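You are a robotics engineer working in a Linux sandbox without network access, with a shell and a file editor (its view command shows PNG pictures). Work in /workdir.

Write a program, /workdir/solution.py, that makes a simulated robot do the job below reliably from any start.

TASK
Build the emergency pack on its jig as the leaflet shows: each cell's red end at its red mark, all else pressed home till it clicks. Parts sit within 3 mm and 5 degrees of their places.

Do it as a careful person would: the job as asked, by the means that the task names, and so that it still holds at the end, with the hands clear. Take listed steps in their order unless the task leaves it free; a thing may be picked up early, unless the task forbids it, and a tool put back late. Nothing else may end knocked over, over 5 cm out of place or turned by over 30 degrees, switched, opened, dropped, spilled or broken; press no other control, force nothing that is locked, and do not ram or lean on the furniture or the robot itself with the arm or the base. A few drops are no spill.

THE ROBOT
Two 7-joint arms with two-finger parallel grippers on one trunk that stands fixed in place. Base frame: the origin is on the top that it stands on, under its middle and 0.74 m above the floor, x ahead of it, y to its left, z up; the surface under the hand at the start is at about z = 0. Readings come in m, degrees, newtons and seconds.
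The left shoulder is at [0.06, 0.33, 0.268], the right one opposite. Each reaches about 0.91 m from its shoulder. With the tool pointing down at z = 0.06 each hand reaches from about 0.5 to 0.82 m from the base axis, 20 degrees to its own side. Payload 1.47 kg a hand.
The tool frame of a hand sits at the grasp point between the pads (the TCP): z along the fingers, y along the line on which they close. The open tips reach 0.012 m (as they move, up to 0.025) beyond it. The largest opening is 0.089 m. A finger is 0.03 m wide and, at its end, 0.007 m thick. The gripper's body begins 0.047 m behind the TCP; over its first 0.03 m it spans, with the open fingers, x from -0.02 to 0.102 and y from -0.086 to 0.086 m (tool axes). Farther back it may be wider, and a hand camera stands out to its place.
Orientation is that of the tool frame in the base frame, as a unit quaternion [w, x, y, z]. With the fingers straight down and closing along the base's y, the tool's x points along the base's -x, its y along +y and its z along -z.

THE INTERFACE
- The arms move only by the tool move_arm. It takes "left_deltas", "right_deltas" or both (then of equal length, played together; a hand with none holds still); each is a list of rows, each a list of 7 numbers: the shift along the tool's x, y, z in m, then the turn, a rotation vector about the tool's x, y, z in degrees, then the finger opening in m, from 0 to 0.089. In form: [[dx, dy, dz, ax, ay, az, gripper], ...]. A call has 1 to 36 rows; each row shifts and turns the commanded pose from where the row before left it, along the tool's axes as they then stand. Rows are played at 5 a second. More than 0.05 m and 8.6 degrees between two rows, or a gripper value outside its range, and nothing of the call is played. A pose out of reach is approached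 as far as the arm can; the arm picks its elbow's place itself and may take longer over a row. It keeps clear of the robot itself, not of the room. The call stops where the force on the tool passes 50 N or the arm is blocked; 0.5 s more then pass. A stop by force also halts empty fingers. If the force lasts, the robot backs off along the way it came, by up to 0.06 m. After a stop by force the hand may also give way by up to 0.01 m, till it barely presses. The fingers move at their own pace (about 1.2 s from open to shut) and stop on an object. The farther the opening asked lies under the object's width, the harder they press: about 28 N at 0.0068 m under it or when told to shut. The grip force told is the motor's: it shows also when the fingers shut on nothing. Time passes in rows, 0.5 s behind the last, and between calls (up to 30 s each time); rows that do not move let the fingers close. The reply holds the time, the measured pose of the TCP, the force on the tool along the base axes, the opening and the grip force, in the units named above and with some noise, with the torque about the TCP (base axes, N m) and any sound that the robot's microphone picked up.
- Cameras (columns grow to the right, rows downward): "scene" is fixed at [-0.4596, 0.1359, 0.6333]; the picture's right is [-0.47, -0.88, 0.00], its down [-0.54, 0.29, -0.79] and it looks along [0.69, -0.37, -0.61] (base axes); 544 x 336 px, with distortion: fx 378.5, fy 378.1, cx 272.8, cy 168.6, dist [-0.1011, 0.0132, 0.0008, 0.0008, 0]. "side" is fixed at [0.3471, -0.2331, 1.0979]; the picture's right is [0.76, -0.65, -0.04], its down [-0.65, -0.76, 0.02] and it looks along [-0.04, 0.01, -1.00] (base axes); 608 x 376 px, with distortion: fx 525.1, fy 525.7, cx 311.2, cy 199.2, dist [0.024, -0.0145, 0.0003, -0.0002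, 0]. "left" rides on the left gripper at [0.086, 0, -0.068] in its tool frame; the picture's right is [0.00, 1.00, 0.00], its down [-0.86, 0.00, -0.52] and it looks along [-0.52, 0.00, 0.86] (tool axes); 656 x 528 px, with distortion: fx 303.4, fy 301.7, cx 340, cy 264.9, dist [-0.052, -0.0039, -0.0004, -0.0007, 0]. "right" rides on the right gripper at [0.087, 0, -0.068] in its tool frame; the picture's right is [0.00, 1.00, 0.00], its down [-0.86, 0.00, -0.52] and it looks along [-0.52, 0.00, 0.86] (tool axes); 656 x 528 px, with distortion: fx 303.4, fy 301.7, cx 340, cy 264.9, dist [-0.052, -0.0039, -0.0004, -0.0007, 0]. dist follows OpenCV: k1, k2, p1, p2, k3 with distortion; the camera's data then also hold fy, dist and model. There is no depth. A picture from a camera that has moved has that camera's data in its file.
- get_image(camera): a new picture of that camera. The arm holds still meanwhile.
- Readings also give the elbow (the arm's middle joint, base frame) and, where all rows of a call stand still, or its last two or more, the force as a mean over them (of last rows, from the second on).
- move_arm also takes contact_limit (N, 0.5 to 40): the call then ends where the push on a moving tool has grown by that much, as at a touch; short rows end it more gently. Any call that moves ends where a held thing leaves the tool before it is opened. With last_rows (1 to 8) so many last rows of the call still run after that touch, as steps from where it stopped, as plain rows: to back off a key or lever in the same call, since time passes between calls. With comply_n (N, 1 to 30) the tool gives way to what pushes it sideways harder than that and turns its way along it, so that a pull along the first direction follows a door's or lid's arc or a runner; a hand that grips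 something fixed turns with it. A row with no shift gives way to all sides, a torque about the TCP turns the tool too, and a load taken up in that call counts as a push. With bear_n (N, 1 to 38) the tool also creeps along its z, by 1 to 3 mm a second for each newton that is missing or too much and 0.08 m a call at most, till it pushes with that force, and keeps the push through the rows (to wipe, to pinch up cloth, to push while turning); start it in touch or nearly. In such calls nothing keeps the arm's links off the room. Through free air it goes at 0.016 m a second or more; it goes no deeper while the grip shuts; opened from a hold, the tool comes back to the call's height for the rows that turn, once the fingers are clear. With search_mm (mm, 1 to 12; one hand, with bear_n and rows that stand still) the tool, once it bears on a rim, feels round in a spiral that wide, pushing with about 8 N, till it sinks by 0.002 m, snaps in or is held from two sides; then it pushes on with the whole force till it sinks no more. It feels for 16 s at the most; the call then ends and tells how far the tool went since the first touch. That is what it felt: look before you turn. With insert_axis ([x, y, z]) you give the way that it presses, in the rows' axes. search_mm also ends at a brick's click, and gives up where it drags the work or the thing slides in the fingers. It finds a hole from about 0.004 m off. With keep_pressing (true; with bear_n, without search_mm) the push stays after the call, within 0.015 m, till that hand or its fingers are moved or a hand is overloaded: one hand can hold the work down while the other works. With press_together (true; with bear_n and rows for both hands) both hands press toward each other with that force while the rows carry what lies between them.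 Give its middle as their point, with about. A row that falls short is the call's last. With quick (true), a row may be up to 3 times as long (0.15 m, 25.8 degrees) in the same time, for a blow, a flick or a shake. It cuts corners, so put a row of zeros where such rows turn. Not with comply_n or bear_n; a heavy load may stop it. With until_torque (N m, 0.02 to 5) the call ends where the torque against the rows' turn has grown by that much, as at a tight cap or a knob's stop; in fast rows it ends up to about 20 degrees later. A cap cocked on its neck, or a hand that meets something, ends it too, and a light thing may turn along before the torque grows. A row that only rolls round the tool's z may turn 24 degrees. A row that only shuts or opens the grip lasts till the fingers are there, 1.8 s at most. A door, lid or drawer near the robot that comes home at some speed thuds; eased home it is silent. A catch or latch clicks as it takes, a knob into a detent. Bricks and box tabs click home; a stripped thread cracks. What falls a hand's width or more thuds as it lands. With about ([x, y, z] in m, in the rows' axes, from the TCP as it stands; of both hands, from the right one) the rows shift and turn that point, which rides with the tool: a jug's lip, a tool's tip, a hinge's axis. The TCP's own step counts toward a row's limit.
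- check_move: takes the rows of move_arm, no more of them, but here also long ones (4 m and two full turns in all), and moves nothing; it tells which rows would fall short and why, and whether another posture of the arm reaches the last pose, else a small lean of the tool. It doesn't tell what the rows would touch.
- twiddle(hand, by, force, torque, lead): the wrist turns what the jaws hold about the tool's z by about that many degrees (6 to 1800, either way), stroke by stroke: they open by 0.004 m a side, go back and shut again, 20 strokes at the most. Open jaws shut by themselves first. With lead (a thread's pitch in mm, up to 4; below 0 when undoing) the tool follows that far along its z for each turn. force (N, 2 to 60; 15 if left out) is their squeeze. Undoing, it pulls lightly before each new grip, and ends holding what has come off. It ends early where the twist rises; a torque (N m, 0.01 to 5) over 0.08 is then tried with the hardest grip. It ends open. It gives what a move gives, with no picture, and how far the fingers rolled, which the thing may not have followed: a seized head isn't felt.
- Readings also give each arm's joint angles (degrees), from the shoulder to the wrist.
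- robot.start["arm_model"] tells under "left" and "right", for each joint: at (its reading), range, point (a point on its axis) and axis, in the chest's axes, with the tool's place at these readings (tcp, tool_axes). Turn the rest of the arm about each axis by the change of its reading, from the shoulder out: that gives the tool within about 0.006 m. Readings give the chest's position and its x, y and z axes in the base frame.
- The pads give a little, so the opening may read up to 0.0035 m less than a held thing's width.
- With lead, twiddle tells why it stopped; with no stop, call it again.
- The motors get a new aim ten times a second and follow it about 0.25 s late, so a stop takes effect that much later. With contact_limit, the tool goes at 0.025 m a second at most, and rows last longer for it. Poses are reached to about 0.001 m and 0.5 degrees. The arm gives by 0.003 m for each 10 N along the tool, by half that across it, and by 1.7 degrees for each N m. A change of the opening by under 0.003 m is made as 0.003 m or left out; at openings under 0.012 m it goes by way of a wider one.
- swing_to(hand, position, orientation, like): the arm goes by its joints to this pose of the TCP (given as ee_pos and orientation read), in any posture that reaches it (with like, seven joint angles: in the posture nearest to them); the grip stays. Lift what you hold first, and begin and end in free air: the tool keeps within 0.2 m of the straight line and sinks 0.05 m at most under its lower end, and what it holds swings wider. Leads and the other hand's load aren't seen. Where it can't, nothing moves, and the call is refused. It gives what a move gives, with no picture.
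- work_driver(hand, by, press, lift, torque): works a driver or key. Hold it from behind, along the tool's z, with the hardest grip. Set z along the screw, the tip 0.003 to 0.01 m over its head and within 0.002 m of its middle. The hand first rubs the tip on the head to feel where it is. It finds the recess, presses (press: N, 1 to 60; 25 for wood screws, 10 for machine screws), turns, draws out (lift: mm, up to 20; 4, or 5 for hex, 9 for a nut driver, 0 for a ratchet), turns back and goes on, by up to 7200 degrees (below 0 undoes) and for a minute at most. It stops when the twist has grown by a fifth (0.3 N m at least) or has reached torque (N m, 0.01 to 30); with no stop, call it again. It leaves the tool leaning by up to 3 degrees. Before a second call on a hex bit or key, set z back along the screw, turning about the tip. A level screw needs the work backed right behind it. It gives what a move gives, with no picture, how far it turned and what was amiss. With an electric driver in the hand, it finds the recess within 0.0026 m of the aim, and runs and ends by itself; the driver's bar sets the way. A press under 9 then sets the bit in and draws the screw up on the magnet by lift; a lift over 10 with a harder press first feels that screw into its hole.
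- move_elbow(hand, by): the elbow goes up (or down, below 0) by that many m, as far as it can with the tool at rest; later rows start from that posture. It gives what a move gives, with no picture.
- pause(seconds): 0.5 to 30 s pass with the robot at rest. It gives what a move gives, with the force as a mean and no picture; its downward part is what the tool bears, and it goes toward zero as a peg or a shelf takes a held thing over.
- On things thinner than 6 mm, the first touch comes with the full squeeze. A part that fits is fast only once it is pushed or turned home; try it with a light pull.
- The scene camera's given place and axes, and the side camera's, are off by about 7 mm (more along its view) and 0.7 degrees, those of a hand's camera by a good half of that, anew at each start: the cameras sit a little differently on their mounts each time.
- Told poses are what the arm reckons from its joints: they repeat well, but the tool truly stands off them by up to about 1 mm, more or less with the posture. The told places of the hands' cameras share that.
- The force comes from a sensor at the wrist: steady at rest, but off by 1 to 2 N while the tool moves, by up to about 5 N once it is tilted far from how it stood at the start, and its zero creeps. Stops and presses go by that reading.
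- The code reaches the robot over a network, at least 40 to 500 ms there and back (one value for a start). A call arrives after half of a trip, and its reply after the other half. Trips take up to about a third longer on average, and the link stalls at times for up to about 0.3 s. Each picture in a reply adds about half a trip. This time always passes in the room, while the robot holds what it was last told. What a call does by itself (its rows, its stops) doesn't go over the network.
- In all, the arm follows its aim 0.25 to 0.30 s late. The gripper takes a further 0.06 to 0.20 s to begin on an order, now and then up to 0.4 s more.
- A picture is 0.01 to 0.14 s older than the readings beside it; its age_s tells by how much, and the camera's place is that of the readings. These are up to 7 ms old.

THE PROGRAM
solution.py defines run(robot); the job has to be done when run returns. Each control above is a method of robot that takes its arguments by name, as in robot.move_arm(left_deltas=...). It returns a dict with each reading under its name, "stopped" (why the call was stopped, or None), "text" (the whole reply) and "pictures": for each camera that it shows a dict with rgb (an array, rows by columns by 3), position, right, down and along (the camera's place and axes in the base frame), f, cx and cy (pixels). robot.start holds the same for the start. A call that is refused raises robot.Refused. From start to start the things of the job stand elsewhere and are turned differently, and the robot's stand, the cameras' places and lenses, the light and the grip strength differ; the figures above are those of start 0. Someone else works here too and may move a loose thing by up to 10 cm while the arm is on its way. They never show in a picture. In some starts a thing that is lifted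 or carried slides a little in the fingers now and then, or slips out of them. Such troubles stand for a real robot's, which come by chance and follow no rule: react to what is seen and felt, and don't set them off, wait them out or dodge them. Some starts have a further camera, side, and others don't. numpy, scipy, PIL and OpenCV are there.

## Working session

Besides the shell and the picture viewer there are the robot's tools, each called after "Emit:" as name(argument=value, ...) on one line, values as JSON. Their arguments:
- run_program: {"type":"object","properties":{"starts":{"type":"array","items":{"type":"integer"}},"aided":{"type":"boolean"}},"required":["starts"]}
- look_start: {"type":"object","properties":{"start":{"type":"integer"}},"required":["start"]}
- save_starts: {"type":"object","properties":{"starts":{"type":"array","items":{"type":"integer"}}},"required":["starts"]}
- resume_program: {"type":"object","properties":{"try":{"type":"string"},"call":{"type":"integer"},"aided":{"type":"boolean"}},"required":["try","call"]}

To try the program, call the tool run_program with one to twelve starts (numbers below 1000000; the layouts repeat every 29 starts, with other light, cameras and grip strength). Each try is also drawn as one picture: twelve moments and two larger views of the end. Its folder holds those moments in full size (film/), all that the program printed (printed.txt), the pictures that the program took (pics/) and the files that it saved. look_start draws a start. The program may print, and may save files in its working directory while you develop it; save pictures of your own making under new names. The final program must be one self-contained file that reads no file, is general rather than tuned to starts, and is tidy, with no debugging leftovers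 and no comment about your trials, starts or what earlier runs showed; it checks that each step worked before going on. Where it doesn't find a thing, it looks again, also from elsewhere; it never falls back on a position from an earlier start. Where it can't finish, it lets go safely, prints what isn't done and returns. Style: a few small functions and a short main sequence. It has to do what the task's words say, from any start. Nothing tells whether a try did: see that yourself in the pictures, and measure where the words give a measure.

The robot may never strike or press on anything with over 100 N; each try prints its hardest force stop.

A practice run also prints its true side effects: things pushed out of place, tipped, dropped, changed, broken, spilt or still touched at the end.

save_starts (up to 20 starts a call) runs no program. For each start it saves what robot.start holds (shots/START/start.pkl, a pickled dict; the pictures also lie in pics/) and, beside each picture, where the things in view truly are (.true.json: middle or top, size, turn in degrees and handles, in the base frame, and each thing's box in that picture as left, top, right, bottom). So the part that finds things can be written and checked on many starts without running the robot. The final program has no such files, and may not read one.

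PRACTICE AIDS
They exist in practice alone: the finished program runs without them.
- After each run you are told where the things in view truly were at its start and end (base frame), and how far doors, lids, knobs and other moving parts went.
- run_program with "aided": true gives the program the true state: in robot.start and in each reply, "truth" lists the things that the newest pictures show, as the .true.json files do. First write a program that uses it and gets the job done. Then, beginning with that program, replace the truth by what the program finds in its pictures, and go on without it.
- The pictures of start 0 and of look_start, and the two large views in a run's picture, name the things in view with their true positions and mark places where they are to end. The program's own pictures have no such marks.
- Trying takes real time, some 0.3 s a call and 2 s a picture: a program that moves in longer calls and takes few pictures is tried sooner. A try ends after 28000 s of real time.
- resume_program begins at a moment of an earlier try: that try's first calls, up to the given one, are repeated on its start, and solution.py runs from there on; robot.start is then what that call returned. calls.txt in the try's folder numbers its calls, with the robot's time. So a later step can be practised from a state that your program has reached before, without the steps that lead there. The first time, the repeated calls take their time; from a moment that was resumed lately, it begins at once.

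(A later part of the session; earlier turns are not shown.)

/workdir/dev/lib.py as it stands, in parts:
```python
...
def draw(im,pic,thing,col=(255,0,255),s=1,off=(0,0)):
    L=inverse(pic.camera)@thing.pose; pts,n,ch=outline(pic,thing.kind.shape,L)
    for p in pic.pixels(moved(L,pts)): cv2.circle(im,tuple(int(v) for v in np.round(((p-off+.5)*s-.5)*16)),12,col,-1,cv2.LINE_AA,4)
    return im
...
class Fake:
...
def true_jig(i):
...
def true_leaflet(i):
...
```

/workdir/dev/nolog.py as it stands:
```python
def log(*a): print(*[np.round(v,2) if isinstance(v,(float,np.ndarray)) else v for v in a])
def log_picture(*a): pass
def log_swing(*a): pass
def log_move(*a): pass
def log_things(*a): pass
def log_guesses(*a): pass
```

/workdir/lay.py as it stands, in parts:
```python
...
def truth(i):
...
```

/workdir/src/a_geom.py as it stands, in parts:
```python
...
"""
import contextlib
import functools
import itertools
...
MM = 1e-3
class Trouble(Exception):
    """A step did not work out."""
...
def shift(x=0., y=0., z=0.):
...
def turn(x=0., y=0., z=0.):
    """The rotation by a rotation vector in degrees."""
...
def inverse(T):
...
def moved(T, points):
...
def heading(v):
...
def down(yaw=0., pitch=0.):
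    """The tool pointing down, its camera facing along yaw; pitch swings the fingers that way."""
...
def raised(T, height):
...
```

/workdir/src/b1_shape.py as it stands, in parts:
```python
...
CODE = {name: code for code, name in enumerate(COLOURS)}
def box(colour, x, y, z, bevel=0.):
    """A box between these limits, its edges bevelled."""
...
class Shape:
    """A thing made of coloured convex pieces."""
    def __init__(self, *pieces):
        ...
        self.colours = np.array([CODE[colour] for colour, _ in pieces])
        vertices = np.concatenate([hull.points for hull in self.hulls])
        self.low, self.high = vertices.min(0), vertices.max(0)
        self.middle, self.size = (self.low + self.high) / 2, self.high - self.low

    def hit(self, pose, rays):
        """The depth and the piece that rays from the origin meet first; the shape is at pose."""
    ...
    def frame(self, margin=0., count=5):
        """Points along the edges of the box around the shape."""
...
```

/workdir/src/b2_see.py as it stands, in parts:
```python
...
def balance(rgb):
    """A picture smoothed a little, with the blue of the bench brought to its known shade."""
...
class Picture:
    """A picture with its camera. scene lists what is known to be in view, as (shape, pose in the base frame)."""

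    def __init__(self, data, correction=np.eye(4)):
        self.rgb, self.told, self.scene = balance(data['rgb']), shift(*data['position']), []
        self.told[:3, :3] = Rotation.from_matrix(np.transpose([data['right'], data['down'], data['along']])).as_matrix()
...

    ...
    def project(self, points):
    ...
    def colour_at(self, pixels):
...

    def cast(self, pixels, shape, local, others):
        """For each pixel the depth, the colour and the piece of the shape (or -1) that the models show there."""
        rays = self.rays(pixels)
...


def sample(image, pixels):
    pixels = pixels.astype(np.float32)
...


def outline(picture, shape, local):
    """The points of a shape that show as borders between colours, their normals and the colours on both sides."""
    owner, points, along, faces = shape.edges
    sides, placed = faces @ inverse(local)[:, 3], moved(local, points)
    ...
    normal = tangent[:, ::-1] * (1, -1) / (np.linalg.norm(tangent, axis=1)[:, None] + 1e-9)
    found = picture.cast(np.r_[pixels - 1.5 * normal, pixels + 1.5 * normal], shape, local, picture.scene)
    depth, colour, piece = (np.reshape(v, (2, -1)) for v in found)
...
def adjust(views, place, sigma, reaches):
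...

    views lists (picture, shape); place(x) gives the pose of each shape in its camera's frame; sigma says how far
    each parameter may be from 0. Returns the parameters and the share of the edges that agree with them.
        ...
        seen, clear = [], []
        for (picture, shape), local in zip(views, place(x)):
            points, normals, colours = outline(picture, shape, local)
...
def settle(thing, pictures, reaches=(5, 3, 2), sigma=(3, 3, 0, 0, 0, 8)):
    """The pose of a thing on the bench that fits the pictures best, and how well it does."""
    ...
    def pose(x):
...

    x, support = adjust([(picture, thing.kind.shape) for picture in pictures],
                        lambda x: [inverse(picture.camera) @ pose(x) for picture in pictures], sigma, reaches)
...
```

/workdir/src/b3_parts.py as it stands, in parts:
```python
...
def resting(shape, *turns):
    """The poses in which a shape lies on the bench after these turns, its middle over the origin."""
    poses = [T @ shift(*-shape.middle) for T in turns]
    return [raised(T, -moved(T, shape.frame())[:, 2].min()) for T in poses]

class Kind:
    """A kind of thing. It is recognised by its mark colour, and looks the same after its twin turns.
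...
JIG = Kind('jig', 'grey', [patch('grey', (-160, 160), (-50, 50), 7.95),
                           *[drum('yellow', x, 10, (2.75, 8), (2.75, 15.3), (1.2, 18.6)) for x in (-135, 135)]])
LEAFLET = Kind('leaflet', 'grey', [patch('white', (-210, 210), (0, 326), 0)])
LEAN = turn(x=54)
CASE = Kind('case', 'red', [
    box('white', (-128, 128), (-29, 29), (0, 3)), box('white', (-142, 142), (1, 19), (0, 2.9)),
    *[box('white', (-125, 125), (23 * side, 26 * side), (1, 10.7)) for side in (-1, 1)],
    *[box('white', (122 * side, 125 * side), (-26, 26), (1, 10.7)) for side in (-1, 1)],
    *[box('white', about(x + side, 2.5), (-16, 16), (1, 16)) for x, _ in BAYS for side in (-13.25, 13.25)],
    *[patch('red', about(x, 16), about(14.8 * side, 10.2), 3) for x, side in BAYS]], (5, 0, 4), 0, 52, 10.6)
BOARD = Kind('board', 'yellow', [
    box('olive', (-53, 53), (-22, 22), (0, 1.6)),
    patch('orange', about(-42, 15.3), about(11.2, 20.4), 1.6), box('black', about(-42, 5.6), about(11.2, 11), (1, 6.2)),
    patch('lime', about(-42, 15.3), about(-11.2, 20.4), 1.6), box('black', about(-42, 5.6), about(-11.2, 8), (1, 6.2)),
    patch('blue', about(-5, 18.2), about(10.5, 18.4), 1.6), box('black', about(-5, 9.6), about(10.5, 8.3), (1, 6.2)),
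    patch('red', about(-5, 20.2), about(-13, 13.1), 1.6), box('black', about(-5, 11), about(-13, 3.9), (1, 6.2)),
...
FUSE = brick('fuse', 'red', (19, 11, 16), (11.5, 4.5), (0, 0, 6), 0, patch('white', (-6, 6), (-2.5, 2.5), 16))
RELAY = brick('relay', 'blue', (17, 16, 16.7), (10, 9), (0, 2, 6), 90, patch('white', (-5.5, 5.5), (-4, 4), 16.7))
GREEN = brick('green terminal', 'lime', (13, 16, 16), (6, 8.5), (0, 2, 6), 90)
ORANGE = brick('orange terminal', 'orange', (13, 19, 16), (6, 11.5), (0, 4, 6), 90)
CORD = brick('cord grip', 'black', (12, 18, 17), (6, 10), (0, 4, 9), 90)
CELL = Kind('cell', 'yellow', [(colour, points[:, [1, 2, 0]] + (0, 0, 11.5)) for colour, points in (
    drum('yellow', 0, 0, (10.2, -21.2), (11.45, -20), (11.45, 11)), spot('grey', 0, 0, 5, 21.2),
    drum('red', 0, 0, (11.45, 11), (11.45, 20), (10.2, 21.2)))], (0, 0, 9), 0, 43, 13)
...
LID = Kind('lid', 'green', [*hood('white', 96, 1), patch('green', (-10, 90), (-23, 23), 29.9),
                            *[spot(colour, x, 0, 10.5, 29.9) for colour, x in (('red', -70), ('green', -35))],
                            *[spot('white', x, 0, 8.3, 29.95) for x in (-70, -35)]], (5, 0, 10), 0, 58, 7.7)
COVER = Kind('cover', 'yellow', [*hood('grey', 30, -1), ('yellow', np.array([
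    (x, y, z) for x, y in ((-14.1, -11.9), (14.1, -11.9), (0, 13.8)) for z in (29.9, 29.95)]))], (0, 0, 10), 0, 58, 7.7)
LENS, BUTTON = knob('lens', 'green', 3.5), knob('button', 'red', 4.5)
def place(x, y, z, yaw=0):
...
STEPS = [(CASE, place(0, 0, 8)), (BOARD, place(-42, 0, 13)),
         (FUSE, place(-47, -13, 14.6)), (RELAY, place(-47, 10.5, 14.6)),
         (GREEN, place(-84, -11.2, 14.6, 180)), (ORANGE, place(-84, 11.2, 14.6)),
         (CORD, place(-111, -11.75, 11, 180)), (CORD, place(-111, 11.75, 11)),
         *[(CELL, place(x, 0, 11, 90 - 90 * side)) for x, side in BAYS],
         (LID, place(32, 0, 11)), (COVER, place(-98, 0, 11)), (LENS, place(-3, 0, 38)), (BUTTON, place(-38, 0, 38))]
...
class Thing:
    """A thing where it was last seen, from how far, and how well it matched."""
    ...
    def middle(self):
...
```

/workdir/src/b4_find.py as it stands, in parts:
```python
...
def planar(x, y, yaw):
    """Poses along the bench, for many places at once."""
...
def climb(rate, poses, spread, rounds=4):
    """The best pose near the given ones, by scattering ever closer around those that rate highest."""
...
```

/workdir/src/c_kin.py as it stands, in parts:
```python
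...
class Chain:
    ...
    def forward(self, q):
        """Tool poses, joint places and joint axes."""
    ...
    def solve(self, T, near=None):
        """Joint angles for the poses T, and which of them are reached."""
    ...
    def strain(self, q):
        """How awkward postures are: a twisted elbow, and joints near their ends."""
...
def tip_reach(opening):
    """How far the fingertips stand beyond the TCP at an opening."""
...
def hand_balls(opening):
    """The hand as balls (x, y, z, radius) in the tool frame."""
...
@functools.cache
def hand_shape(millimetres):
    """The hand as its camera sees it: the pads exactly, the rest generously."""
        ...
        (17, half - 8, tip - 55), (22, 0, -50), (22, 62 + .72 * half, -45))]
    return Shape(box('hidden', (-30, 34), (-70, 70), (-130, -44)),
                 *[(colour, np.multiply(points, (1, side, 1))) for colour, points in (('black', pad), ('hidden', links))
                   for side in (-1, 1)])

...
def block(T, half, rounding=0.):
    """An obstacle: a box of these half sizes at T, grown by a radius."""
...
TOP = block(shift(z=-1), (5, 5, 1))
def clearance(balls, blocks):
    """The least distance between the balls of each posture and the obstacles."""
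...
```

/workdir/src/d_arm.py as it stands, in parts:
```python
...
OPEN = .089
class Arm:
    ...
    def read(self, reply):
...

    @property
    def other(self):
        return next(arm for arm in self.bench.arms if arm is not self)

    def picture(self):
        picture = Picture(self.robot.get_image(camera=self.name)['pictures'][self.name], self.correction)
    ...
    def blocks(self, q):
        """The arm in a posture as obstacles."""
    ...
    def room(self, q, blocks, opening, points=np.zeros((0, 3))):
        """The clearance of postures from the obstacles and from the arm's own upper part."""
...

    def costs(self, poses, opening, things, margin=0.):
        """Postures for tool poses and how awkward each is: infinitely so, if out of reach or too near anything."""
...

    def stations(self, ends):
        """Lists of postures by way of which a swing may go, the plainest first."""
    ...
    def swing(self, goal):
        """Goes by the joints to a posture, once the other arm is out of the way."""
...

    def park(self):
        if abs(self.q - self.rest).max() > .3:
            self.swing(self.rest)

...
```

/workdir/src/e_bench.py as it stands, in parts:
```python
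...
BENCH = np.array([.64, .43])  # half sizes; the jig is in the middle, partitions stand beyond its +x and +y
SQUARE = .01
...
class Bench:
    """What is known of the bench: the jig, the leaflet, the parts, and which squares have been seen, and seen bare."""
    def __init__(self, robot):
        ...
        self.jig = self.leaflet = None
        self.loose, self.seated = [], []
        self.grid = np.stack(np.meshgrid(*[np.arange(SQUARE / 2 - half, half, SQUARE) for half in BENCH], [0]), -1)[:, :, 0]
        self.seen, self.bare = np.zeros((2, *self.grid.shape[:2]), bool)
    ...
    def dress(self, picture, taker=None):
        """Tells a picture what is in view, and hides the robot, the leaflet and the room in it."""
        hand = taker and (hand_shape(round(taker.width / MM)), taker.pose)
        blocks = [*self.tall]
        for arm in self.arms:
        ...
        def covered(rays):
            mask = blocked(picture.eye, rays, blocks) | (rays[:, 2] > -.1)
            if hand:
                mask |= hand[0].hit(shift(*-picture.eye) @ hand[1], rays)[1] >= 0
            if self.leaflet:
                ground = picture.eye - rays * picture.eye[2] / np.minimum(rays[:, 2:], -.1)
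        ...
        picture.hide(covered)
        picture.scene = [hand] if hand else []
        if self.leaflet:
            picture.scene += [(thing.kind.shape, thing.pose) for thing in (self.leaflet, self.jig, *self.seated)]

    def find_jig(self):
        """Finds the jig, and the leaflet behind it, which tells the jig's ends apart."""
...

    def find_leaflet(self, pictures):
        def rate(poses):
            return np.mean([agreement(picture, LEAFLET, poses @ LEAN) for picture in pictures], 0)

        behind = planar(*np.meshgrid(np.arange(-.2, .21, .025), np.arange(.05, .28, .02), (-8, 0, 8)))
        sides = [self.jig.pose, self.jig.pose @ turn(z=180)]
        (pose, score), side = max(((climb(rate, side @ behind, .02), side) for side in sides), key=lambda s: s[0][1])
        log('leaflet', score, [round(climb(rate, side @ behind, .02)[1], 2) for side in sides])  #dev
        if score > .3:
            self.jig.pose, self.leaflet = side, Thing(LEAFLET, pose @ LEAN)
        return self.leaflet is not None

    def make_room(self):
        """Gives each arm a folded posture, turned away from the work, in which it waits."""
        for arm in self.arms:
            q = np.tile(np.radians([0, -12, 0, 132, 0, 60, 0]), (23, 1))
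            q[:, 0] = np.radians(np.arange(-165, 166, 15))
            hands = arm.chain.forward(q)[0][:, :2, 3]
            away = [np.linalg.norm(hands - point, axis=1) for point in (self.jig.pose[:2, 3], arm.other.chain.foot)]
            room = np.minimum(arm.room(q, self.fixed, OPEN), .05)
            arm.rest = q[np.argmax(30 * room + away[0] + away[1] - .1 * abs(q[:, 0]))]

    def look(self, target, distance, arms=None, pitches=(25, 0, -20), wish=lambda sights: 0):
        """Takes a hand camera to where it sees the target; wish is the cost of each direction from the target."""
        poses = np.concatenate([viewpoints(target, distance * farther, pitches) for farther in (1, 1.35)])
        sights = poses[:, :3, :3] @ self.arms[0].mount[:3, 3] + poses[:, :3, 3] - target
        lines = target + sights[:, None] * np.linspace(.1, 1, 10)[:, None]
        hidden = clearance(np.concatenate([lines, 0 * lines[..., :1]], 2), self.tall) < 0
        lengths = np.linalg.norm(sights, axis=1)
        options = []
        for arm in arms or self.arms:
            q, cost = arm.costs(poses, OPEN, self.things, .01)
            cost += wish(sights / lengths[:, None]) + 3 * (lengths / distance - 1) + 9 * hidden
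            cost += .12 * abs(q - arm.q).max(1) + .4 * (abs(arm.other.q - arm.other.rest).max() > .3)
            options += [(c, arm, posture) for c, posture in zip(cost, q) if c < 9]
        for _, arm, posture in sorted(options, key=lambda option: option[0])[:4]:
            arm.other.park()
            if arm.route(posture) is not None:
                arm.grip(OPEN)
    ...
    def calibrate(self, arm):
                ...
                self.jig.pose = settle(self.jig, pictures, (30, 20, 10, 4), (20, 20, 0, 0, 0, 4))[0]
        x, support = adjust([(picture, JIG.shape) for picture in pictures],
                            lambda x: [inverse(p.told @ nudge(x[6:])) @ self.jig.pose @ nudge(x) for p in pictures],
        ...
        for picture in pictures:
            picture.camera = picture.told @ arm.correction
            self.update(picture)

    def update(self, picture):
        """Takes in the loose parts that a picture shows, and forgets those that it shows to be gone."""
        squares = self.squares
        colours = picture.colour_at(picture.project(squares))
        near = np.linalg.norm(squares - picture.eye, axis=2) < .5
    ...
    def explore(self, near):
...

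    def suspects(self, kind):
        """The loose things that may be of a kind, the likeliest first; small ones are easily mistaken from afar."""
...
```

```bash
cd /workdir && python3 - <<'E'
p='src/e_bench.py'; s=open(p).read()
a=s.index("    def find_leaflet"); b=s.index("    def look(")
s=s[:a]+'''    def find_leaflet(self, pictures):
        sheet = np.random.default_rng(0).uniform((-.26, -.05, 0), (.26, .376, 0), (400, 3))
        on_it = np.where((abs(sheet - LEAFLET.shape.middle) < LEAFLET.shape.size / 2)[:, :2].all(1), 1, -1)
        paper = np.zeros(len(COLOURS))
        paper[[CODE['grey'], CODE['bench'], CODE['wall']]] = .5, -1, -1

        def rate(poses):
            points = (poses @ LEAN)[:, None, :3, 3] + sheet @ (poses @ LEAN)[:, :3, :3].transpose(0, 2, 1)
            return sum(paper[picture.colour_at(picture.project(points))] @ on_it for picture in pictures) / len(sheet)

        behind = planar(*np.meshgrid(np.arange(-.2, .21, .03), np.arange(.05, .28, .025), (-8, 0, 8)))
        sides = [self.jig.pose, self.jig.pose @ turn(z=180)]
        (pose, score), side = max(((climb(rate, side @ behind, .02, 5), side) for side in sides), key=lambda s: s[0][1])
        log('leaflet', score, [float(round(climb(rate, side @ behind, .02)[1], 2)) for side in sides])  #dev
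        if score > .3:
            leaflet = Thing(LEAFLET, pose @ LEAN)
            leaflet.pose = settle(leaflet, pictures, (8, 5), (5, 5, 0, 0, 0, 2))[0]
            self.jig.pose, self.leaflet = side, leaflet
        return self.leaflet is not None

    def make_room(self):
        """Folds each arm into a posture, turned away from the work, in which it waits."""
        for arm in self.arms:
            q = np.tile(np.radians([0, -22, 0, 108, 0, 94, 0]), (67, 1))
            q[:, 0] = np.radians(np.arange(-165, 166, 5))
            hands = arm.chain.forward(q)[0][:, :2, 3]
            work, mate = (np.linalg.norm(hands - spot, axis=1) for spot in (self.jig.pose[:2, 3], arm.other.chain.foot))
            free = arm.room(q, self.fixed, OPEN) > .035
            sector = np.cumsum(~free)
            free &= sector == sector[np.argmin(work + ~free)]
            worth = np.minimum(work, .55) + np.minimum(mate, .8) - .05 * abs(q[:, 0] - q[work.argmin(), 0])
            arm.rest = q[np.argmax(worth + 9 * free)]
        with contextlib.suppress(Trouble):
            self.arms[1].park()
        for arm in self.arms:
            arm.park()

'''+s[b:]
open(p,'w').write(s)
E
cat >> dev/lib.py <<'E'
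class Sim(Fake):
    """kinematics only"""
    def __init__(s,i): Fake.__init__(s,i); s.state={k:v for k,v in s.start.items() if k!='pictures'}; s.state['stopped']=None; s.n=0
    def put(s,hand,q):
        T=s.bench.arms[hand=='right'].chain.forward(q)[0][0]; x,y,z,w=Rotation.from_matrix(T[:3,:3]).as_quat()
        s.state.update({hand+'_ee_pos':T[:3,3],hand+'_orientation':[w,x,y,z],hand+'_joint angles':np.degrees(q)}); return s.state
    def swing_to(s,hand,position,orientation,like): s.n+=1; return s.put(hand,np.radians(like))
    def move_arm(s,left_deltas=None,right_deltas=None,**k):
        hand='left' if left_deltas else 'right'; a=s.bench.arms[hand=='right']; T=a.pose
        for r in left_deltas or right_deltas: T=T@shift(*r[:3])@turn(*r[3:6])
        s.state[hand+'_opening']=r[6]
        return s.put(hand,a.chain.solve(T,a.q)[0][0])
def sim_bench(i):
    r=Sim(i); r.bench=B=Bench(r); return B
E
cat > /tmp/v.py <<'E'
import sys; sys.path.insert(0,'dev')
from lib import *
ims=[]
for i in range(40):
    B=sim_bench(i); t=time.time()
    try: B.find_jig()
    except AttributeError: print(i,'FAIL',B.jig and B.jig.score); continue
    D=inverse(true_jig(i))@B.jig.pose; E=inverse(true_leaflet(i))@B.leaflet.pose
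    try: B.make_room(); ok=B.robot.n
    except Trouble as e: ok=e
    print(i,round(time.time()-t,1),'leaf',(E[:2,3]*1e3).round(),round(heading(E[:,0]),1),[round(np.degrees(a.rest[0])) for a in B.arms],ok)
print(B.arms[0].chain.forward(B.arms[0].rest)[0][0,:3,3].round(2))
E
python3 /tmp/v.py | paste - - | head -60
```

```text
leaflet 0.96 [0.31, 0.96]	0 0.9 leaf [  1. -12.] -0.6 [30, -85] 2
leaflet 1.23 [1.23, 0.24]	1 0.7 leaf [ 3. -6.] -1.9 [-45, -20] 4
leaflet 1.11 [1.11, 0.14]	2 0.9 leaf [11. 11.] -0.6 [-30, -35] 3
leaflet 1.04 [1.04, 0.18]	3 0.7 leaf [3. 5.] -1.8 [-75, 0] 2
leaflet 1.3 [1.3, 0.25]	4 0.7 leaf [-9. -9.] -5.9 [-55, -15] 4
leaflet 1.09 [0.22, 1.09]	5 0.8 leaf [-25.   2.] -1.2 [-60, -10] 3
leaflet 1.55 [1.54, 0.25]	6 0.9 leaf [ -1. -12.] 2.1 [-50, -20] 4
leaflet 1.31 [1.29, 0.24]	7 0.8 leaf [21.  2.] 0.7 [-25, -40] 4
leaflet 1.12 [1.12, 0.11]	8 0.9 leaf [23.  2.] -0.7 [-25, -40] 2
leaflet 0.78 [0.78, 0.15]	9 0.8 leaf [42.  8.] 0.1 [5, -35] 3
leaflet 1.2 [1.2, 0.18]	10 0.8 leaf [-18.   3.] -0.1 [-75, 0] 2
leaflet 0.85 [0.85, 0.19]	11 0.9 leaf [  7. -26.] 1.4 [15, -65] 2
leaflet 1.09 [1.08, 0.18]	12 0.7 leaf [15. -0.] 0.0 [-75, -5] 2
leaflet 1.18 [1.18, 0.02]	13 0.9 leaf [  0. -14.] -0.1 [-45, -25] 4
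leaflet 0.98 [0.98, 0.3]	14 0.8 leaf [ 9. -4.] 0.5 [-70, 0] 2
leaflet 1.16 [1.16, 0.16]	15 0.9 leaf [3. 7.] -1.1 [-65, -5] 4
leaflet 1.21 [1.2, 0.06]	16 0.8 leaf [ 7. 13.] -0.3 [-35, -30] 4
leaflet 1.12 [1.12, 0.18]	17 1.7 leaf [-5. -4.] -5.7 [-15, -55] 3
leaflet 1.19 [0.21, 1.19]	18 0.8 leaf [ 10. -15.] 6.1 [-10, -60] 2
leaflet 1.14 [1.14, 0.04]	19 0.8 leaf [12.  2.] 1.0 [-40, -30] 4
leaflet 1.03 [1.03, 0.22]	20 0.7 leaf [-5.  0.] -1.1 [25, -85] 2
leaflet 0.6 [0.6, 0.11]	21 0.9 leaf [-7. -1.] -0.2 [0, -30] 3
leaflet 1.19 [1.19, 0.21]	22 0.9 leaf [-9. -2.] -0.4 [-40, -30] 4
leaflet 1.24 [1.23, 0.17]	23 0.9 leaf [-3.  4.] 0.1 [-35, -35] 4
leaflet 0.87 [0.86, 0.26]	24 1.0 leaf [-6.  6.] -0.7 [25, -75] 2
leaflet 1.31 [1.31, 0.19]	25 0.9 leaf [3. 6.] -0.4 [-60, -10] 3
leaflet 1.1 [1.08, 0.13]	26 0.8 leaf [-3.  6.] -0.3 [-55, -15] 3
leaflet 1.17 [0.13, 1.17]	27 0.9 leaf [ 5. -6.] -0.4 [-50, -15] 4
leaflet 0.56 [0.56, 0.23]	28 0.9 leaf [20.  3.] -0.0 [10, -35] 3
leaflet 0.89 [0.88, 0.24]	29 0.9 leaf [ 2. -1.] 0.3 [30, -85] 2
leaflet 1.29 [1.29, 0.26]	30 0.9 leaf [ 2. 11.] -0.5 [-45, -20] 4
leaflet 1.13 [1.12, 0.1]	31 0.8 leaf [10.  3.] -1.4 [-30, -40] 3
leaflet 1.16 [1.15, 0.14]	32 0.7 leaf [-3.  8.] 1.0 [-80, 5] 2
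leaflet 1.14 [1.14, 0.07]	33 0.8 leaf [-14.  12.] -0.2 [-55, -15] 4
leaflet 1.04 [1.03, 0.19]	34 0.7 leaf [-20.   1.] -0.8 [-55, -15] 4
leaflet 1.26 [0.14, 1.25]	35 0.8 leaf [15.  7.] 0.0 [-50, -15] 4
leaflet 1.28 [0.2, 1.28]	36 0.7 leaf [31. -1.] -2.2 [-25, -40] 3
leaflet 1.07 [1.07, 0.11]	37 0.9 leaf [10.  4.] -0.3 [-25, -40] 2
leaflet 0.95 [0.95, 0.04]	38 0.9 leaf [-12. -10.] -1.8 [5, -35] 3
leaflet 1.18 [1.18, 0.25]	39 0.7 leaf [1. 4.] 0.3 [-80, 5] 2
[0.12 0.68 0.41]	
```

```bash
cd /workdir && df -h /workdir | tail -1 && ls runs/008_start25/pics | head -8 && head -5 runs/008_start25/calls.txt && python3 - <<'E'
p='src/b2_see.py'; s=open(p).read()
s=s.replace('''"""A picture with its camera. scene lists what is known to be in view, as (shape, pose in the base frame)."""''',
'''"""A picture with its camera. scene lists the known things in view; those in riders move with the camera."""''')
s=s.replace("self.rgb, self.told, self.scene = balance(data['rgb']), shift(*data['position']), []","self.rgb, self.told, self.scene, self.riders = balance(data['rgb']), shift(*data['position']), [], {}")
a=s.index("    def cast("); b=s.index("def sample")
s=s[:a]+'''    def cast(self, pixels, thing, local):
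        """For each pixel the depth, the colour and the piece of the thing (or -1) that the models show there."""
        rays = self.rays(pixels)
        depth, piece = thing.kind.shape.hit(local, rays)
        colour = np.where(piece < 0, CODE['bench'], thing.kind.shape.colours[piece])
        for other, pose in ({other: inverse(self.camera) @ other.pose for other in self.scene} | self.riders).items():
            if other is not thing:
                d, p = other.kind.shape.hit(pose, rays)
                nearer = d < depth - MM * (piece >= 0)
                depth[nearer], colour[nearer], piece[nearer] = d[nearer], other.kind.shape.colours[p[nearer]], -1
        return depth, colour, piece


'''+s[b:]
s=s.replace('''def outline(picture, shape, local):
    """The points of a shape''','''def outline(picture, thing, local):
    """The points of a thing''').replace("owner, points, along, faces = shape.edges","owner, points, along, faces = thing.kind.shape.edges")
s=s.replace("normal], shape, local, picture.scene)","normal], thing, local)")
s=s.replace("views lists (picture, shape); place(x) gives the pose of each shape","views lists (picture, thing); place(x) gives the pose of each thing")
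s=s.replace("for (picture, shape), local in zip","for (picture, thing), local in zip").replace("outline(picture, shape, local)","outline(picture, thing, local)")
s=s.replace("[(picture, thing.kind.shape) for picture in pictures]","[(picture, thing) for picture in pictures]")
open(p,'w').write(s)
p='src/c_kin.py'; s=open(p).read()
s=s.replace("def hand_shape(","def hand_kind(").replace('''    return Shape(box('hidden', (-30, 34), (-70, 70), (-130, -44)),
                 *[(colour, np.multiply(points, (1, side, 1))) for colour, points in (('black', pad), ('hidden', links))
                   for side in (-1, 1)])''','''    pieces = [(colour, np.multiply(points, (1, side, 1))) for colour, points in (('black', pad), ('hidden', links))
              for side in (-1, 1)]
    return Kind('hand', 'black', [box('hidden', (-30, 34), (-70, 70), (-130, -44)), *pieces])''')
open(p,'w').write(s)
p='src/e_bench.py'; s=open(p).read()
s=s.replace("        hand = taker and (hand_shape(round(taker.width / MM)), taker.pose)\n","""        if taker:
            tool = inverse(taker.mount @ taker.correction)
            picture.riders = {Thing(hand_kind(round(taker.width / MM)), taker.pose): tool}
            if taker.load:
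                picture.riders[taker.load] = tool @ taker.held
        picture.scene = [self.leaflet, self.jig, *self.seated] if self.leaflet else []
""")
s=s.replace("""            if hand:
                mask |= hand[0].hit(shift(*-picture.eye) @ hand[1], rays)[1] >= 0
""","""            for thing, local in picture.riders.items():
                mask |= thing.kind.shape.hit(local, rays @ picture.camera[:3, :3])[1] >= 0
""")
s=s.replace("""        picture.scene = [hand] if hand else []
        if self.leaflet:
            picture.scene += [(thing.kind.shape, thing.pose) for thing in (self.leaflet, self.jig, *self.seated)]
""","")
s=s.replace("[(picture, JIG.shape) for picture in pictures]","[(picture, self.jig) for picture in pictures]")
s=s.replace("""            picture.camera = picture.told @ arm.correction
            self.update(picture)
""","""            picture.camera = picture.told @ arm.correction
            self.update(picture)
        pose, support = settle(self.leaflet, pictures, (30, 20, 10, 4), (15, 15, 0, 0, 0, 4))
        log('leaflet', inverse(self.leaflet.pose @ inverse(LEAN)) @ pose[:, 3] * 1e3, support)  #dev
        if support > .25:
            self.leaflet.pose = pose
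""")
s=s.replace("q, cost = arm.costs(poses, OPEN, self.things, .01)","q, cost = arm.costs(poses, OPEN, self.things, margin=.01)")
s=s.replace("cost += .12 * abs(q - arm.q).max(1) + .4 * (abs(arm.other.q - arm.other.rest).max() > .3)","cost += .12 * abs(q - arm.q).max(1)")
s=s.replace("        self.loose, self.seated = [], []\n","        self.loose, self.seated, self.failures = [], [], 0\n")
open(p,'w').write(s)
p='src/d_arm.py'; s=open(p).read()
a=s.index("    def costs("); b=s.index("    def stations(")
s=s[:a]+'''    def costs(self, poses, opening, things, lift=0., margin=0.):
        """Postures this high over tool poses, and how awkward each pose is: infinitely, if it cannot be taken.

        After failures the costs are shuffled a little, so that the next attempt goes another way.
        """
        q, ok = self.chain.solve(poses)
        cost = np.full(len(q), np.inf)
        if ok.any():
            fixed = self.room(q[ok], self.bench.fixed + self.other.blocks(self.other.rest), opening)
            near = self.room(q[ok], [TOP] + [thing.block() for thing in things], opening)
            tight = np.maximum(0, 1 - fixed / .04) + .3 * np.maximum(0, 1 - near / .006)
            cost[ok] = np.where((fixed > .008) & (near > margin), self.chain.strain(q[ok]) + tight, np.inf)
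        ok = np.flatnonzero(cost < np.inf)
        if lift and len(ok):
            q[ok], reached = self.chain.solve(raised(np.asarray(poses)[ok], lift), q[ok])
            cost[ok[~reached]] = np.inf
        luck = np.random.default_rng(self.bench.failures).random(len(q)) * min(self.bench.failures, 3) / 2
        return q, cost + luck + .3 * self.parked

'''+s[b:]
s=s.replace("""    def park(self):
        if abs(self.q - self.rest).max() > .3:
""","""    def park(self):
        if not self.parked:
""").replace("""    def picture(self):""","""    @property
    def parked(self):
        return abs(self.q - self.rest).max() < .3

    def picture(self):""")
open(p,'w').write(s)
p='dev/lib.py'; s=open(p).read()
s=s.replace("outline(pic,thing.kind.shape,L)","outline(pic,thing,L)")
open(p,'w').write(s)
E
cat > src/f_plan.py <<'E'
# ---------------------------------------------------------------- planning how to take and put a part

LIFT = .036
SLACK = .012  # how much wider than a part the fingers are opened
TIP_FROM, TIP_TO = 15, -64  # the pitch of the hand in taking a part that lies on its side, and in standing it up

Plan = collections.namedtuple('Plan', 'cost arm grasp width goal')


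def pinch(point, yaw, pitch, floor, width, back=0.):
    """The tool with its fingertips over a point, or back from it toward the camera, their lowest corner at floor."""
    tips = shift(point[0], point[1], floor + .0143 * abs(np.sin(np.radians(pitch)))) @ turn(z=yaw) @ shift(x=-back)
    return tips @ down(0, pitch) @ shift(z=-tip_reach(width))


def span(thing, yaw):
    """How wide a thing is for fingers whose camera faces along yaw."""
    return np.ptp(moved(turn(z=-yaw) @ thing.pose, thing.kind.shape.corners)[:, 1])


def best_grasps(bench, thing, tools, width, extra=0.):
    """For each arm that can take a thing with one of these tool poses, the best way."""
    others = [other for other in bench.things if other is not thing]
    for arm in bench.arms:
        cost = arm.costs(tools, width + SLACK, others, LIFT)[1] + (extra(arm) if callable(extra) else extra)
        if cost.min() < np.inf:
            yield Plan(cost.min(), arm, inverse(thing.pose) @ tools[cost.argmin()], width, None)


def seating_plans(bench, thing, seat):
    """Ways to take an upright thing so that the same hold brings it into its seat."""
    kind, pitches = thing.kind, np.array([0, 0, -12, -12, 12, 12])
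    grasps = np.array([pinch(kind.hold, kind.facing + 180 * (i % 2), pitch, kind.hold[2], kind.width)
                       for i, pitch in enumerate(pitches)])

    def at_seat(arm):
        cost = arm.costs(bench.jig.pose @ seat @ grasps, kind.width + SLACK, [], LIFT)[1] + abs(pitches) / 8
        return np.tile(cost, len(kind.twins))

    tools = np.concatenate([thing.pose @ twin @ grasps for twin in kind.twins])
    return best_grasps(bench, thing, tools, kind.width, at_seat)


def tipping_plans(bench, thing):
    """Ways to take a small thing by the corners of the pads, so that a quarter turn brings its top further up."""
    top = thing.pose[:3, 2]
    for way in [top] if abs(top[2]) < .7 else [side * thing.pose[:3, axis] for axis in (0, 1) for side in (-1, 1)]:
        yaw = heading(-way)
        back = .0165 - span(thing, yaw + 90) / 2
        tools = [pinch(thing.middle, yaw, TIP_FROM, 1.3 * MM, span(thing, yaw), back)]
        yield from best_grasps(bench, thing, tools, span(thing, yaw))


def moving_plans(bench, thing):
    """Ways to take a thing just to put it elsewhere."""
    kind, pitches = thing.kind, np.array([0, -12, 12, -22, 22, -30, 30, -38])
    level = thing.pose[:3, np.argmin(abs(thing.pose[2, :2]) + (0, -.5))]
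    for yaw in heading(level) - 90 + np.arange(0, 360, 90 if kind.small else 180):
        width = span(thing, yaw) if kind.small else kind.width
        point = (*thing.middle[:2], 1.5 * MM) if kind.small else moved(thing.pose, kind.hold)
        tools = [pinch(point, yaw, pitch, point[2], width, -np.clip(.3 * pitch, -8, 8) * MM) for pitch in pitches]
        yield from best_grasps(bench, thing, tools, width, abs(pitches) / 30)


def next_plans(bench, thing, seat):
    return sorted(seating_plans(bench, thing, seat) if thing.upright else tipping_plans(bench, thing),
                  key=lambda plan: plan.cost)


def with_goal(bench, thing, seat, plan, tipping):
    """The plan with a free spot to put the thing on from which the next step works, or None."""
    tool = thing.pose @ plan.grasp
    pitch = TIP_TO - TIP_FROM if tipping else 0
    posed = resting(thing.kind.shape, tool @ turn(y=-pitch) @ inverse(plan.grasp))[0]
    ended = resting(thing.kind.shape, tool @ turn(y=90 * tipping) @ inverse(plan.grasp))[0]
    others = [other for other in bench.things if other is not thing]
    hand = hand_balls(plan.width + SLACK)
    hand = moved(posed @ plan.grasp, hand[moved(posed @ plan.grasp, hand[:, :3])[:, 2] - hand[:, 3] < .035, :3])
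    random, squares = np.random.default_rng(bench.failures), bench.squares.reshape(-1, 3)
    squares = squares[abs(np.linalg.norm(squares[:, :2] - plan.arm.chain.foot, axis=1) - .48) < .24]
    spots = planar(*squares[random.integers(len(squares), size=3000), :2].T, random.uniform(0, 360, 3000))
    room = np.minimum(bench.openness(spots, moved(posed, thing.kind.shape.frame()), thing) - .02,
                      bench.openness(spots, hand, thing) - .012)
    detour = sum(np.linalg.norm(spots[:, :3, 3] - end, axis=1) for end in (thing.middle, bench.jig.middle))
    keep = np.flatnonzero(room > 0)[np.argsort((detour + .4 * random.random(len(spots)))[room > 0])[:150]]
    if not len(keep):
        return None
    cost = plan.arm.costs(spots[keep] @ posed @ plan.grasp, plan.width + SLACK, others, LIFT)[1]
    cost += 1.5 * detour[keep] + np.maximum(0, 1 - room[keep] / .03)
    plans = []
    for i in np.argsort(cost)[:12]:
        if cost[i] < np.inf and not (plans and cost[i] > min(plan.cost for plan in plans) - .5):
            then = [step.cost for step in next_plans(bench, Thing(thing.kind, spots[keep[i]] @ ended), seat)]
            plans += [plan._replace(cost=cost[i] + c, goal=spots[keep[i]] @ posed) for c in then[:1]]
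    return min(plans, key=lambda plan: plan.cost, default=None)


def choose_plan(bench, thing, seat):
    """How to go on with a thing: to its seat (then the goal is None), upright, or to a better place."""
    direct = next_plans(bench, thing, seat)
    options = [(plan, not thing.upright) for plan in direct if plan.cost < 3.5]
    if thing.upright and options:
        return direct[0]
    options += [(plan, False) for plan in sorted(moving_plans(bench, thing), key=lambda plan: plan.cost)[:4]
                if not direct or plan.cost < direct[0].cost - 1 or direct[0].cost < 3.5]
    options += [(plan, True) for plan in direct if not thing.upright and plan.cost >= 3.5]
    for plan, tipping in options:
        plan = with_goal(bench, thing, seat, plan, tipping)
        if plan:
            return plan
    if thing.upright and direct:
        return direct[0]
    bench.explore(bench.jig.middle)
    raise Trouble(f'no way was found to take the {thing.kind.name}')


E
python3 - <<'E'
p='/workdir/src/a_geom.py'; s=open(p).read().replace('import contextlib\n','import collections\nimport contextlib\n'); open(p,'w').write(s)
p='/workdir/src/b1_shape.py'; s=open(p).read()
s=s.replace("""        vertices = np.concatenate([hull.points for hull in self.hulls])
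        self.low, self.high = vertices.min(0), vertices.max(0)""","""        self.corners = np.concatenate([hull.points for hull in self.hulls])
        self.low, self.high = self.corners.min(0), self.corners.max(0)""")
open(p,'w').write(s)
p='/workdir/src/b3_parts.py'; s=open(p).read()
s=s.replace("""    poses = [T @ shift(*-shape.middle) for T in turns]
    return [raised(T, -moved(T, shape.frame())[:, 2].min()) for T in poses]""","""    poses = [shift(*-moved(T, shape.middle)) @ T for T in turns]
    return [raised(T, -moved(T, shape.corners)[:, 2].min()) for T in poses]""")
open(p,'w').write(s)
p='/workdir/src/e_bench.py'; s=open(p).read()
s=s.replace("""    def suspects(self""",'''    def openness(self, spots, points, thing):
        """How far the points, taken to each of the spots, stay from anything but bare bench and this thing."""
        squares = self.squares
        balls = np.c_[squares.reshape(-1, 3), np.zeros(self.bare.size)][:, None]
        free = self.bare | (np.linalg.norm(squares - thing.middle, axis=2) < .02)
        free &= clearance(balls, [t.block() for t in self.things if t is not thing]).reshape(free.shape) > .006
        distance = (cv2.distanceTransform(np.pad(free, 1).astype(np.uint8), cv2.DIST_L2, 5) - .5) * SQUARE
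        local = inverse(self.jig.pose) @ spots
        places = points @ local[:, :2, :3].transpose(0, 2, 1) + local[:, None, :2, 3]
        return sample(distance, (places + BENCH) / SQUARE + .5).min(1)

    def suspects(self''')
open(p,'w').write(s)
E
cat >> dev/lib.py <<'E'
KEY={'case':CASE,'board':BOARD,'fuse':FUSE,'relay':RELAY,'green lamp':GREEN,'orange':ORANGE,'cord':CORD,'cell':CELL,'lid':LID,'cover':COVER,'lens':LENS,'button':BUTTON}
def kind_of(n): return next((k for s,k in KEY.items() if s in n),None)
def true_bench(i,rng=None):
    B=sim_bench(i); B.jig=Thing(JIG,true_jig(i)); B.leaflet=Thing(LEAFLET,true_leaflet(i)@LEAN); B.make_room()
    for t in lay.truth(i):
        k=kind_of(t['name'])
        if k:
            rest=k.rests[1 if k is FUSE else 2 if k in(GREEN,ORANGE,CORD) else 0]
            B.loose.append(Thing(k,shift(*t['centre'][:2])@turn(z=t['yaw']+(rng.integers(4)*90 if rng and k.socket else 0))@rest))
    sq=B.squares; balls=np.c_[sq.reshape(-1,3),np.zeros(B.bare.size)][:,None]
    B.bare=(clearance(balls,[t.block() for t in B.things]+B.tall).reshape(B.bare.shape)>.01)&(abs(B.grid[...,0])<.5)&(abs(B.grid[...,1]+.05)<.3); B.seen[:]=True
    return B
E
cat > dev/plantest.py <<'E'
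from lib import *
def test(i,seed=0):
    B=true_bench(i,np.random.default_rng(seed)); out=[]; t0=time.time(); worst=0
    for kind,seat in STEPS:
        thing=next(t for t in B.loose if t.kind is kind); s=kind.name[:4]+':'
        try:
            for n in range(4):
                t=time.time(); plan=choose_plan(B,thing,seat); arm=plan.arm
                tool=thing.pose@plan.grasp; arm.opening=plan.width+SLACK
                arm.swing(arm.costs([tool],arm.opening,[],LIFT)[0][0])
                B.loose.remove(thing); arm.load,arm.held=thing,inverse(plan.grasp); arm.opening=plan.width
                goal=plan.goal if plan.goal is not None else B.jig.pose@seat
                g=plan.grasp
                if plan.goal is None: g=max((inverse(tw)@g for tw in kind.twins),key=lambda g:-np.linalg.norm(g[:2,3]-kind.hold[:2])-abs(g[0,2])*.01-arm.costs([goal@g],arm.opening,[],LIFT)[1][0]*.001); arm.held=inverse(g)
                arm.swing(arm.costs([goal@g],arm.opening,[],LIFT)[0][0]); arm.load=None
                worst=max(worst,time.time()-t)
                if plan.goal is None:
                    thing.pose=goal; B.seated.append(thing); s+=arm.name[0].upper()+(f'{plan.cost:.0f}' if plan.cost>1.5 else ''); break
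                tip=abs(goal[2,2]-thing.pose[2,2])>.5
                thing.pose=(shift(*goal[:2,3])@turn(z=heading(goal[:,1])-90) if kind is not FUSE else shift(*goal[:2,3])@turn(z=heading(goal[:,0]))) if tip else goal
                B.loose.append(thing); s+=arm.name[0]+('t' if tip else 'm')
            else: s+='LOOP'
        except Trouble as e:
            s+='FAIL '+str(e)
            for a in B.arms: a.load=None
            if thing in B.loose: B.loose.remove(thing)
        out.append(s)
    print(i,round(time.time()-t0),round(worst),B.robot.n,' '.join(out),flush=True)
for i in map(int,sys.argv[1:]): test(i)
E
export OMP_NUM_THREADS=1; (python3 dev/plantest.py 0 1 2 3 4 5 6 7 8 9 10 11 12 13 14 > /tmp/p1 2>&1 & python3 dev/plantest.py 15 16 17 18 19 20 21 22 23 24 25 26 27 28 > /tmp/p2 2>&1; wait); cat /tmp/p1 /tmp/p2
```

```text
/dev/vda        252G  1.8G   80G   3% /
000_left.json
000_left.png
000_right.json
000_right.png
000_scene.json
000_scene.png
000_side.json
000_side.png
1 3.2 s swing_to
2 6.5 s swing_to
3 6.6 s get_image
4 7.7 s swing_to
5 9.6 s swing_to
0 66 5 78 case:FAIL no way was found to take the case boar:rmL fuse:lmlmrtL rela:L gree:ltFAIL the right arm has no free way oran:lmFAIL the left arm has no free way cord:rtR2 cord:FAIL the left arm has no free way cell:L cell:R cell:R lid:R cove:FAIL no way was found to take the cover lens:R2 butt:R2
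Traceback (most recent call last):
  File "/workdir/dev/plantest.py", line 29, in <module>
    for i in map(int,sys.argv[1:]): test(i)
                                    ~~~~^^^
  File "/workdir/dev/plantest.py", line 5, in test
    thing=next(t for t in B.loose if t.kind is kind); s=kind.name[:4]+':'
StopIteration
15 8 1 90 case:R boar:L fuse:ltL rela:L gree:ltL oran:ltL cord:ltL cord:ltL cell:L cell:L cell:L lid:L cove:R lens:R butt:R
16 18 8 92 case:R boar:R fuse:rtR rela:R gree:rtR oran:rtR cord:rmrtL cord:rtL cell:L cell:L cell:L lid:R cove:L lens:lmL butt:L
17 8 1 92 case:L boar:R fuse:rtR rela:R gree:rtR oran:rtR cord:rtR cord:rtR cell:L cell:L cell:L lid:R cove:rmR lens:R2 butt:R
18 8 1 83 case:L boar:R fuse:rtR rela:R gree:rmrtR oran:rmrtR cord:rmrtR cord:rtR cell:L cell:L cell:L lid:R cove:FAIL no way was found to take the cover lens:R butt:R
19 10 2 94 case:R boar:R fuse:rmrtR rela:L gree:rtR oran:ltL cord:lmltL cord:ltL cell:L cell:L cell:L lid:L cove:L3 lens:R butt:R2
Traceback (most recent call last):
  File "/workdir/dev/plantest.py", line 29, in <module>
    for i in map(int,sys.argv[1:]): test(i)
                                    ~~~~^^^
  File "/workdir/dev/plantest.py", line 5, in test
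    thing=next(t for t in B.loose if t.kind is kind); s=kind.name[:4]+':'
StopIteration
```

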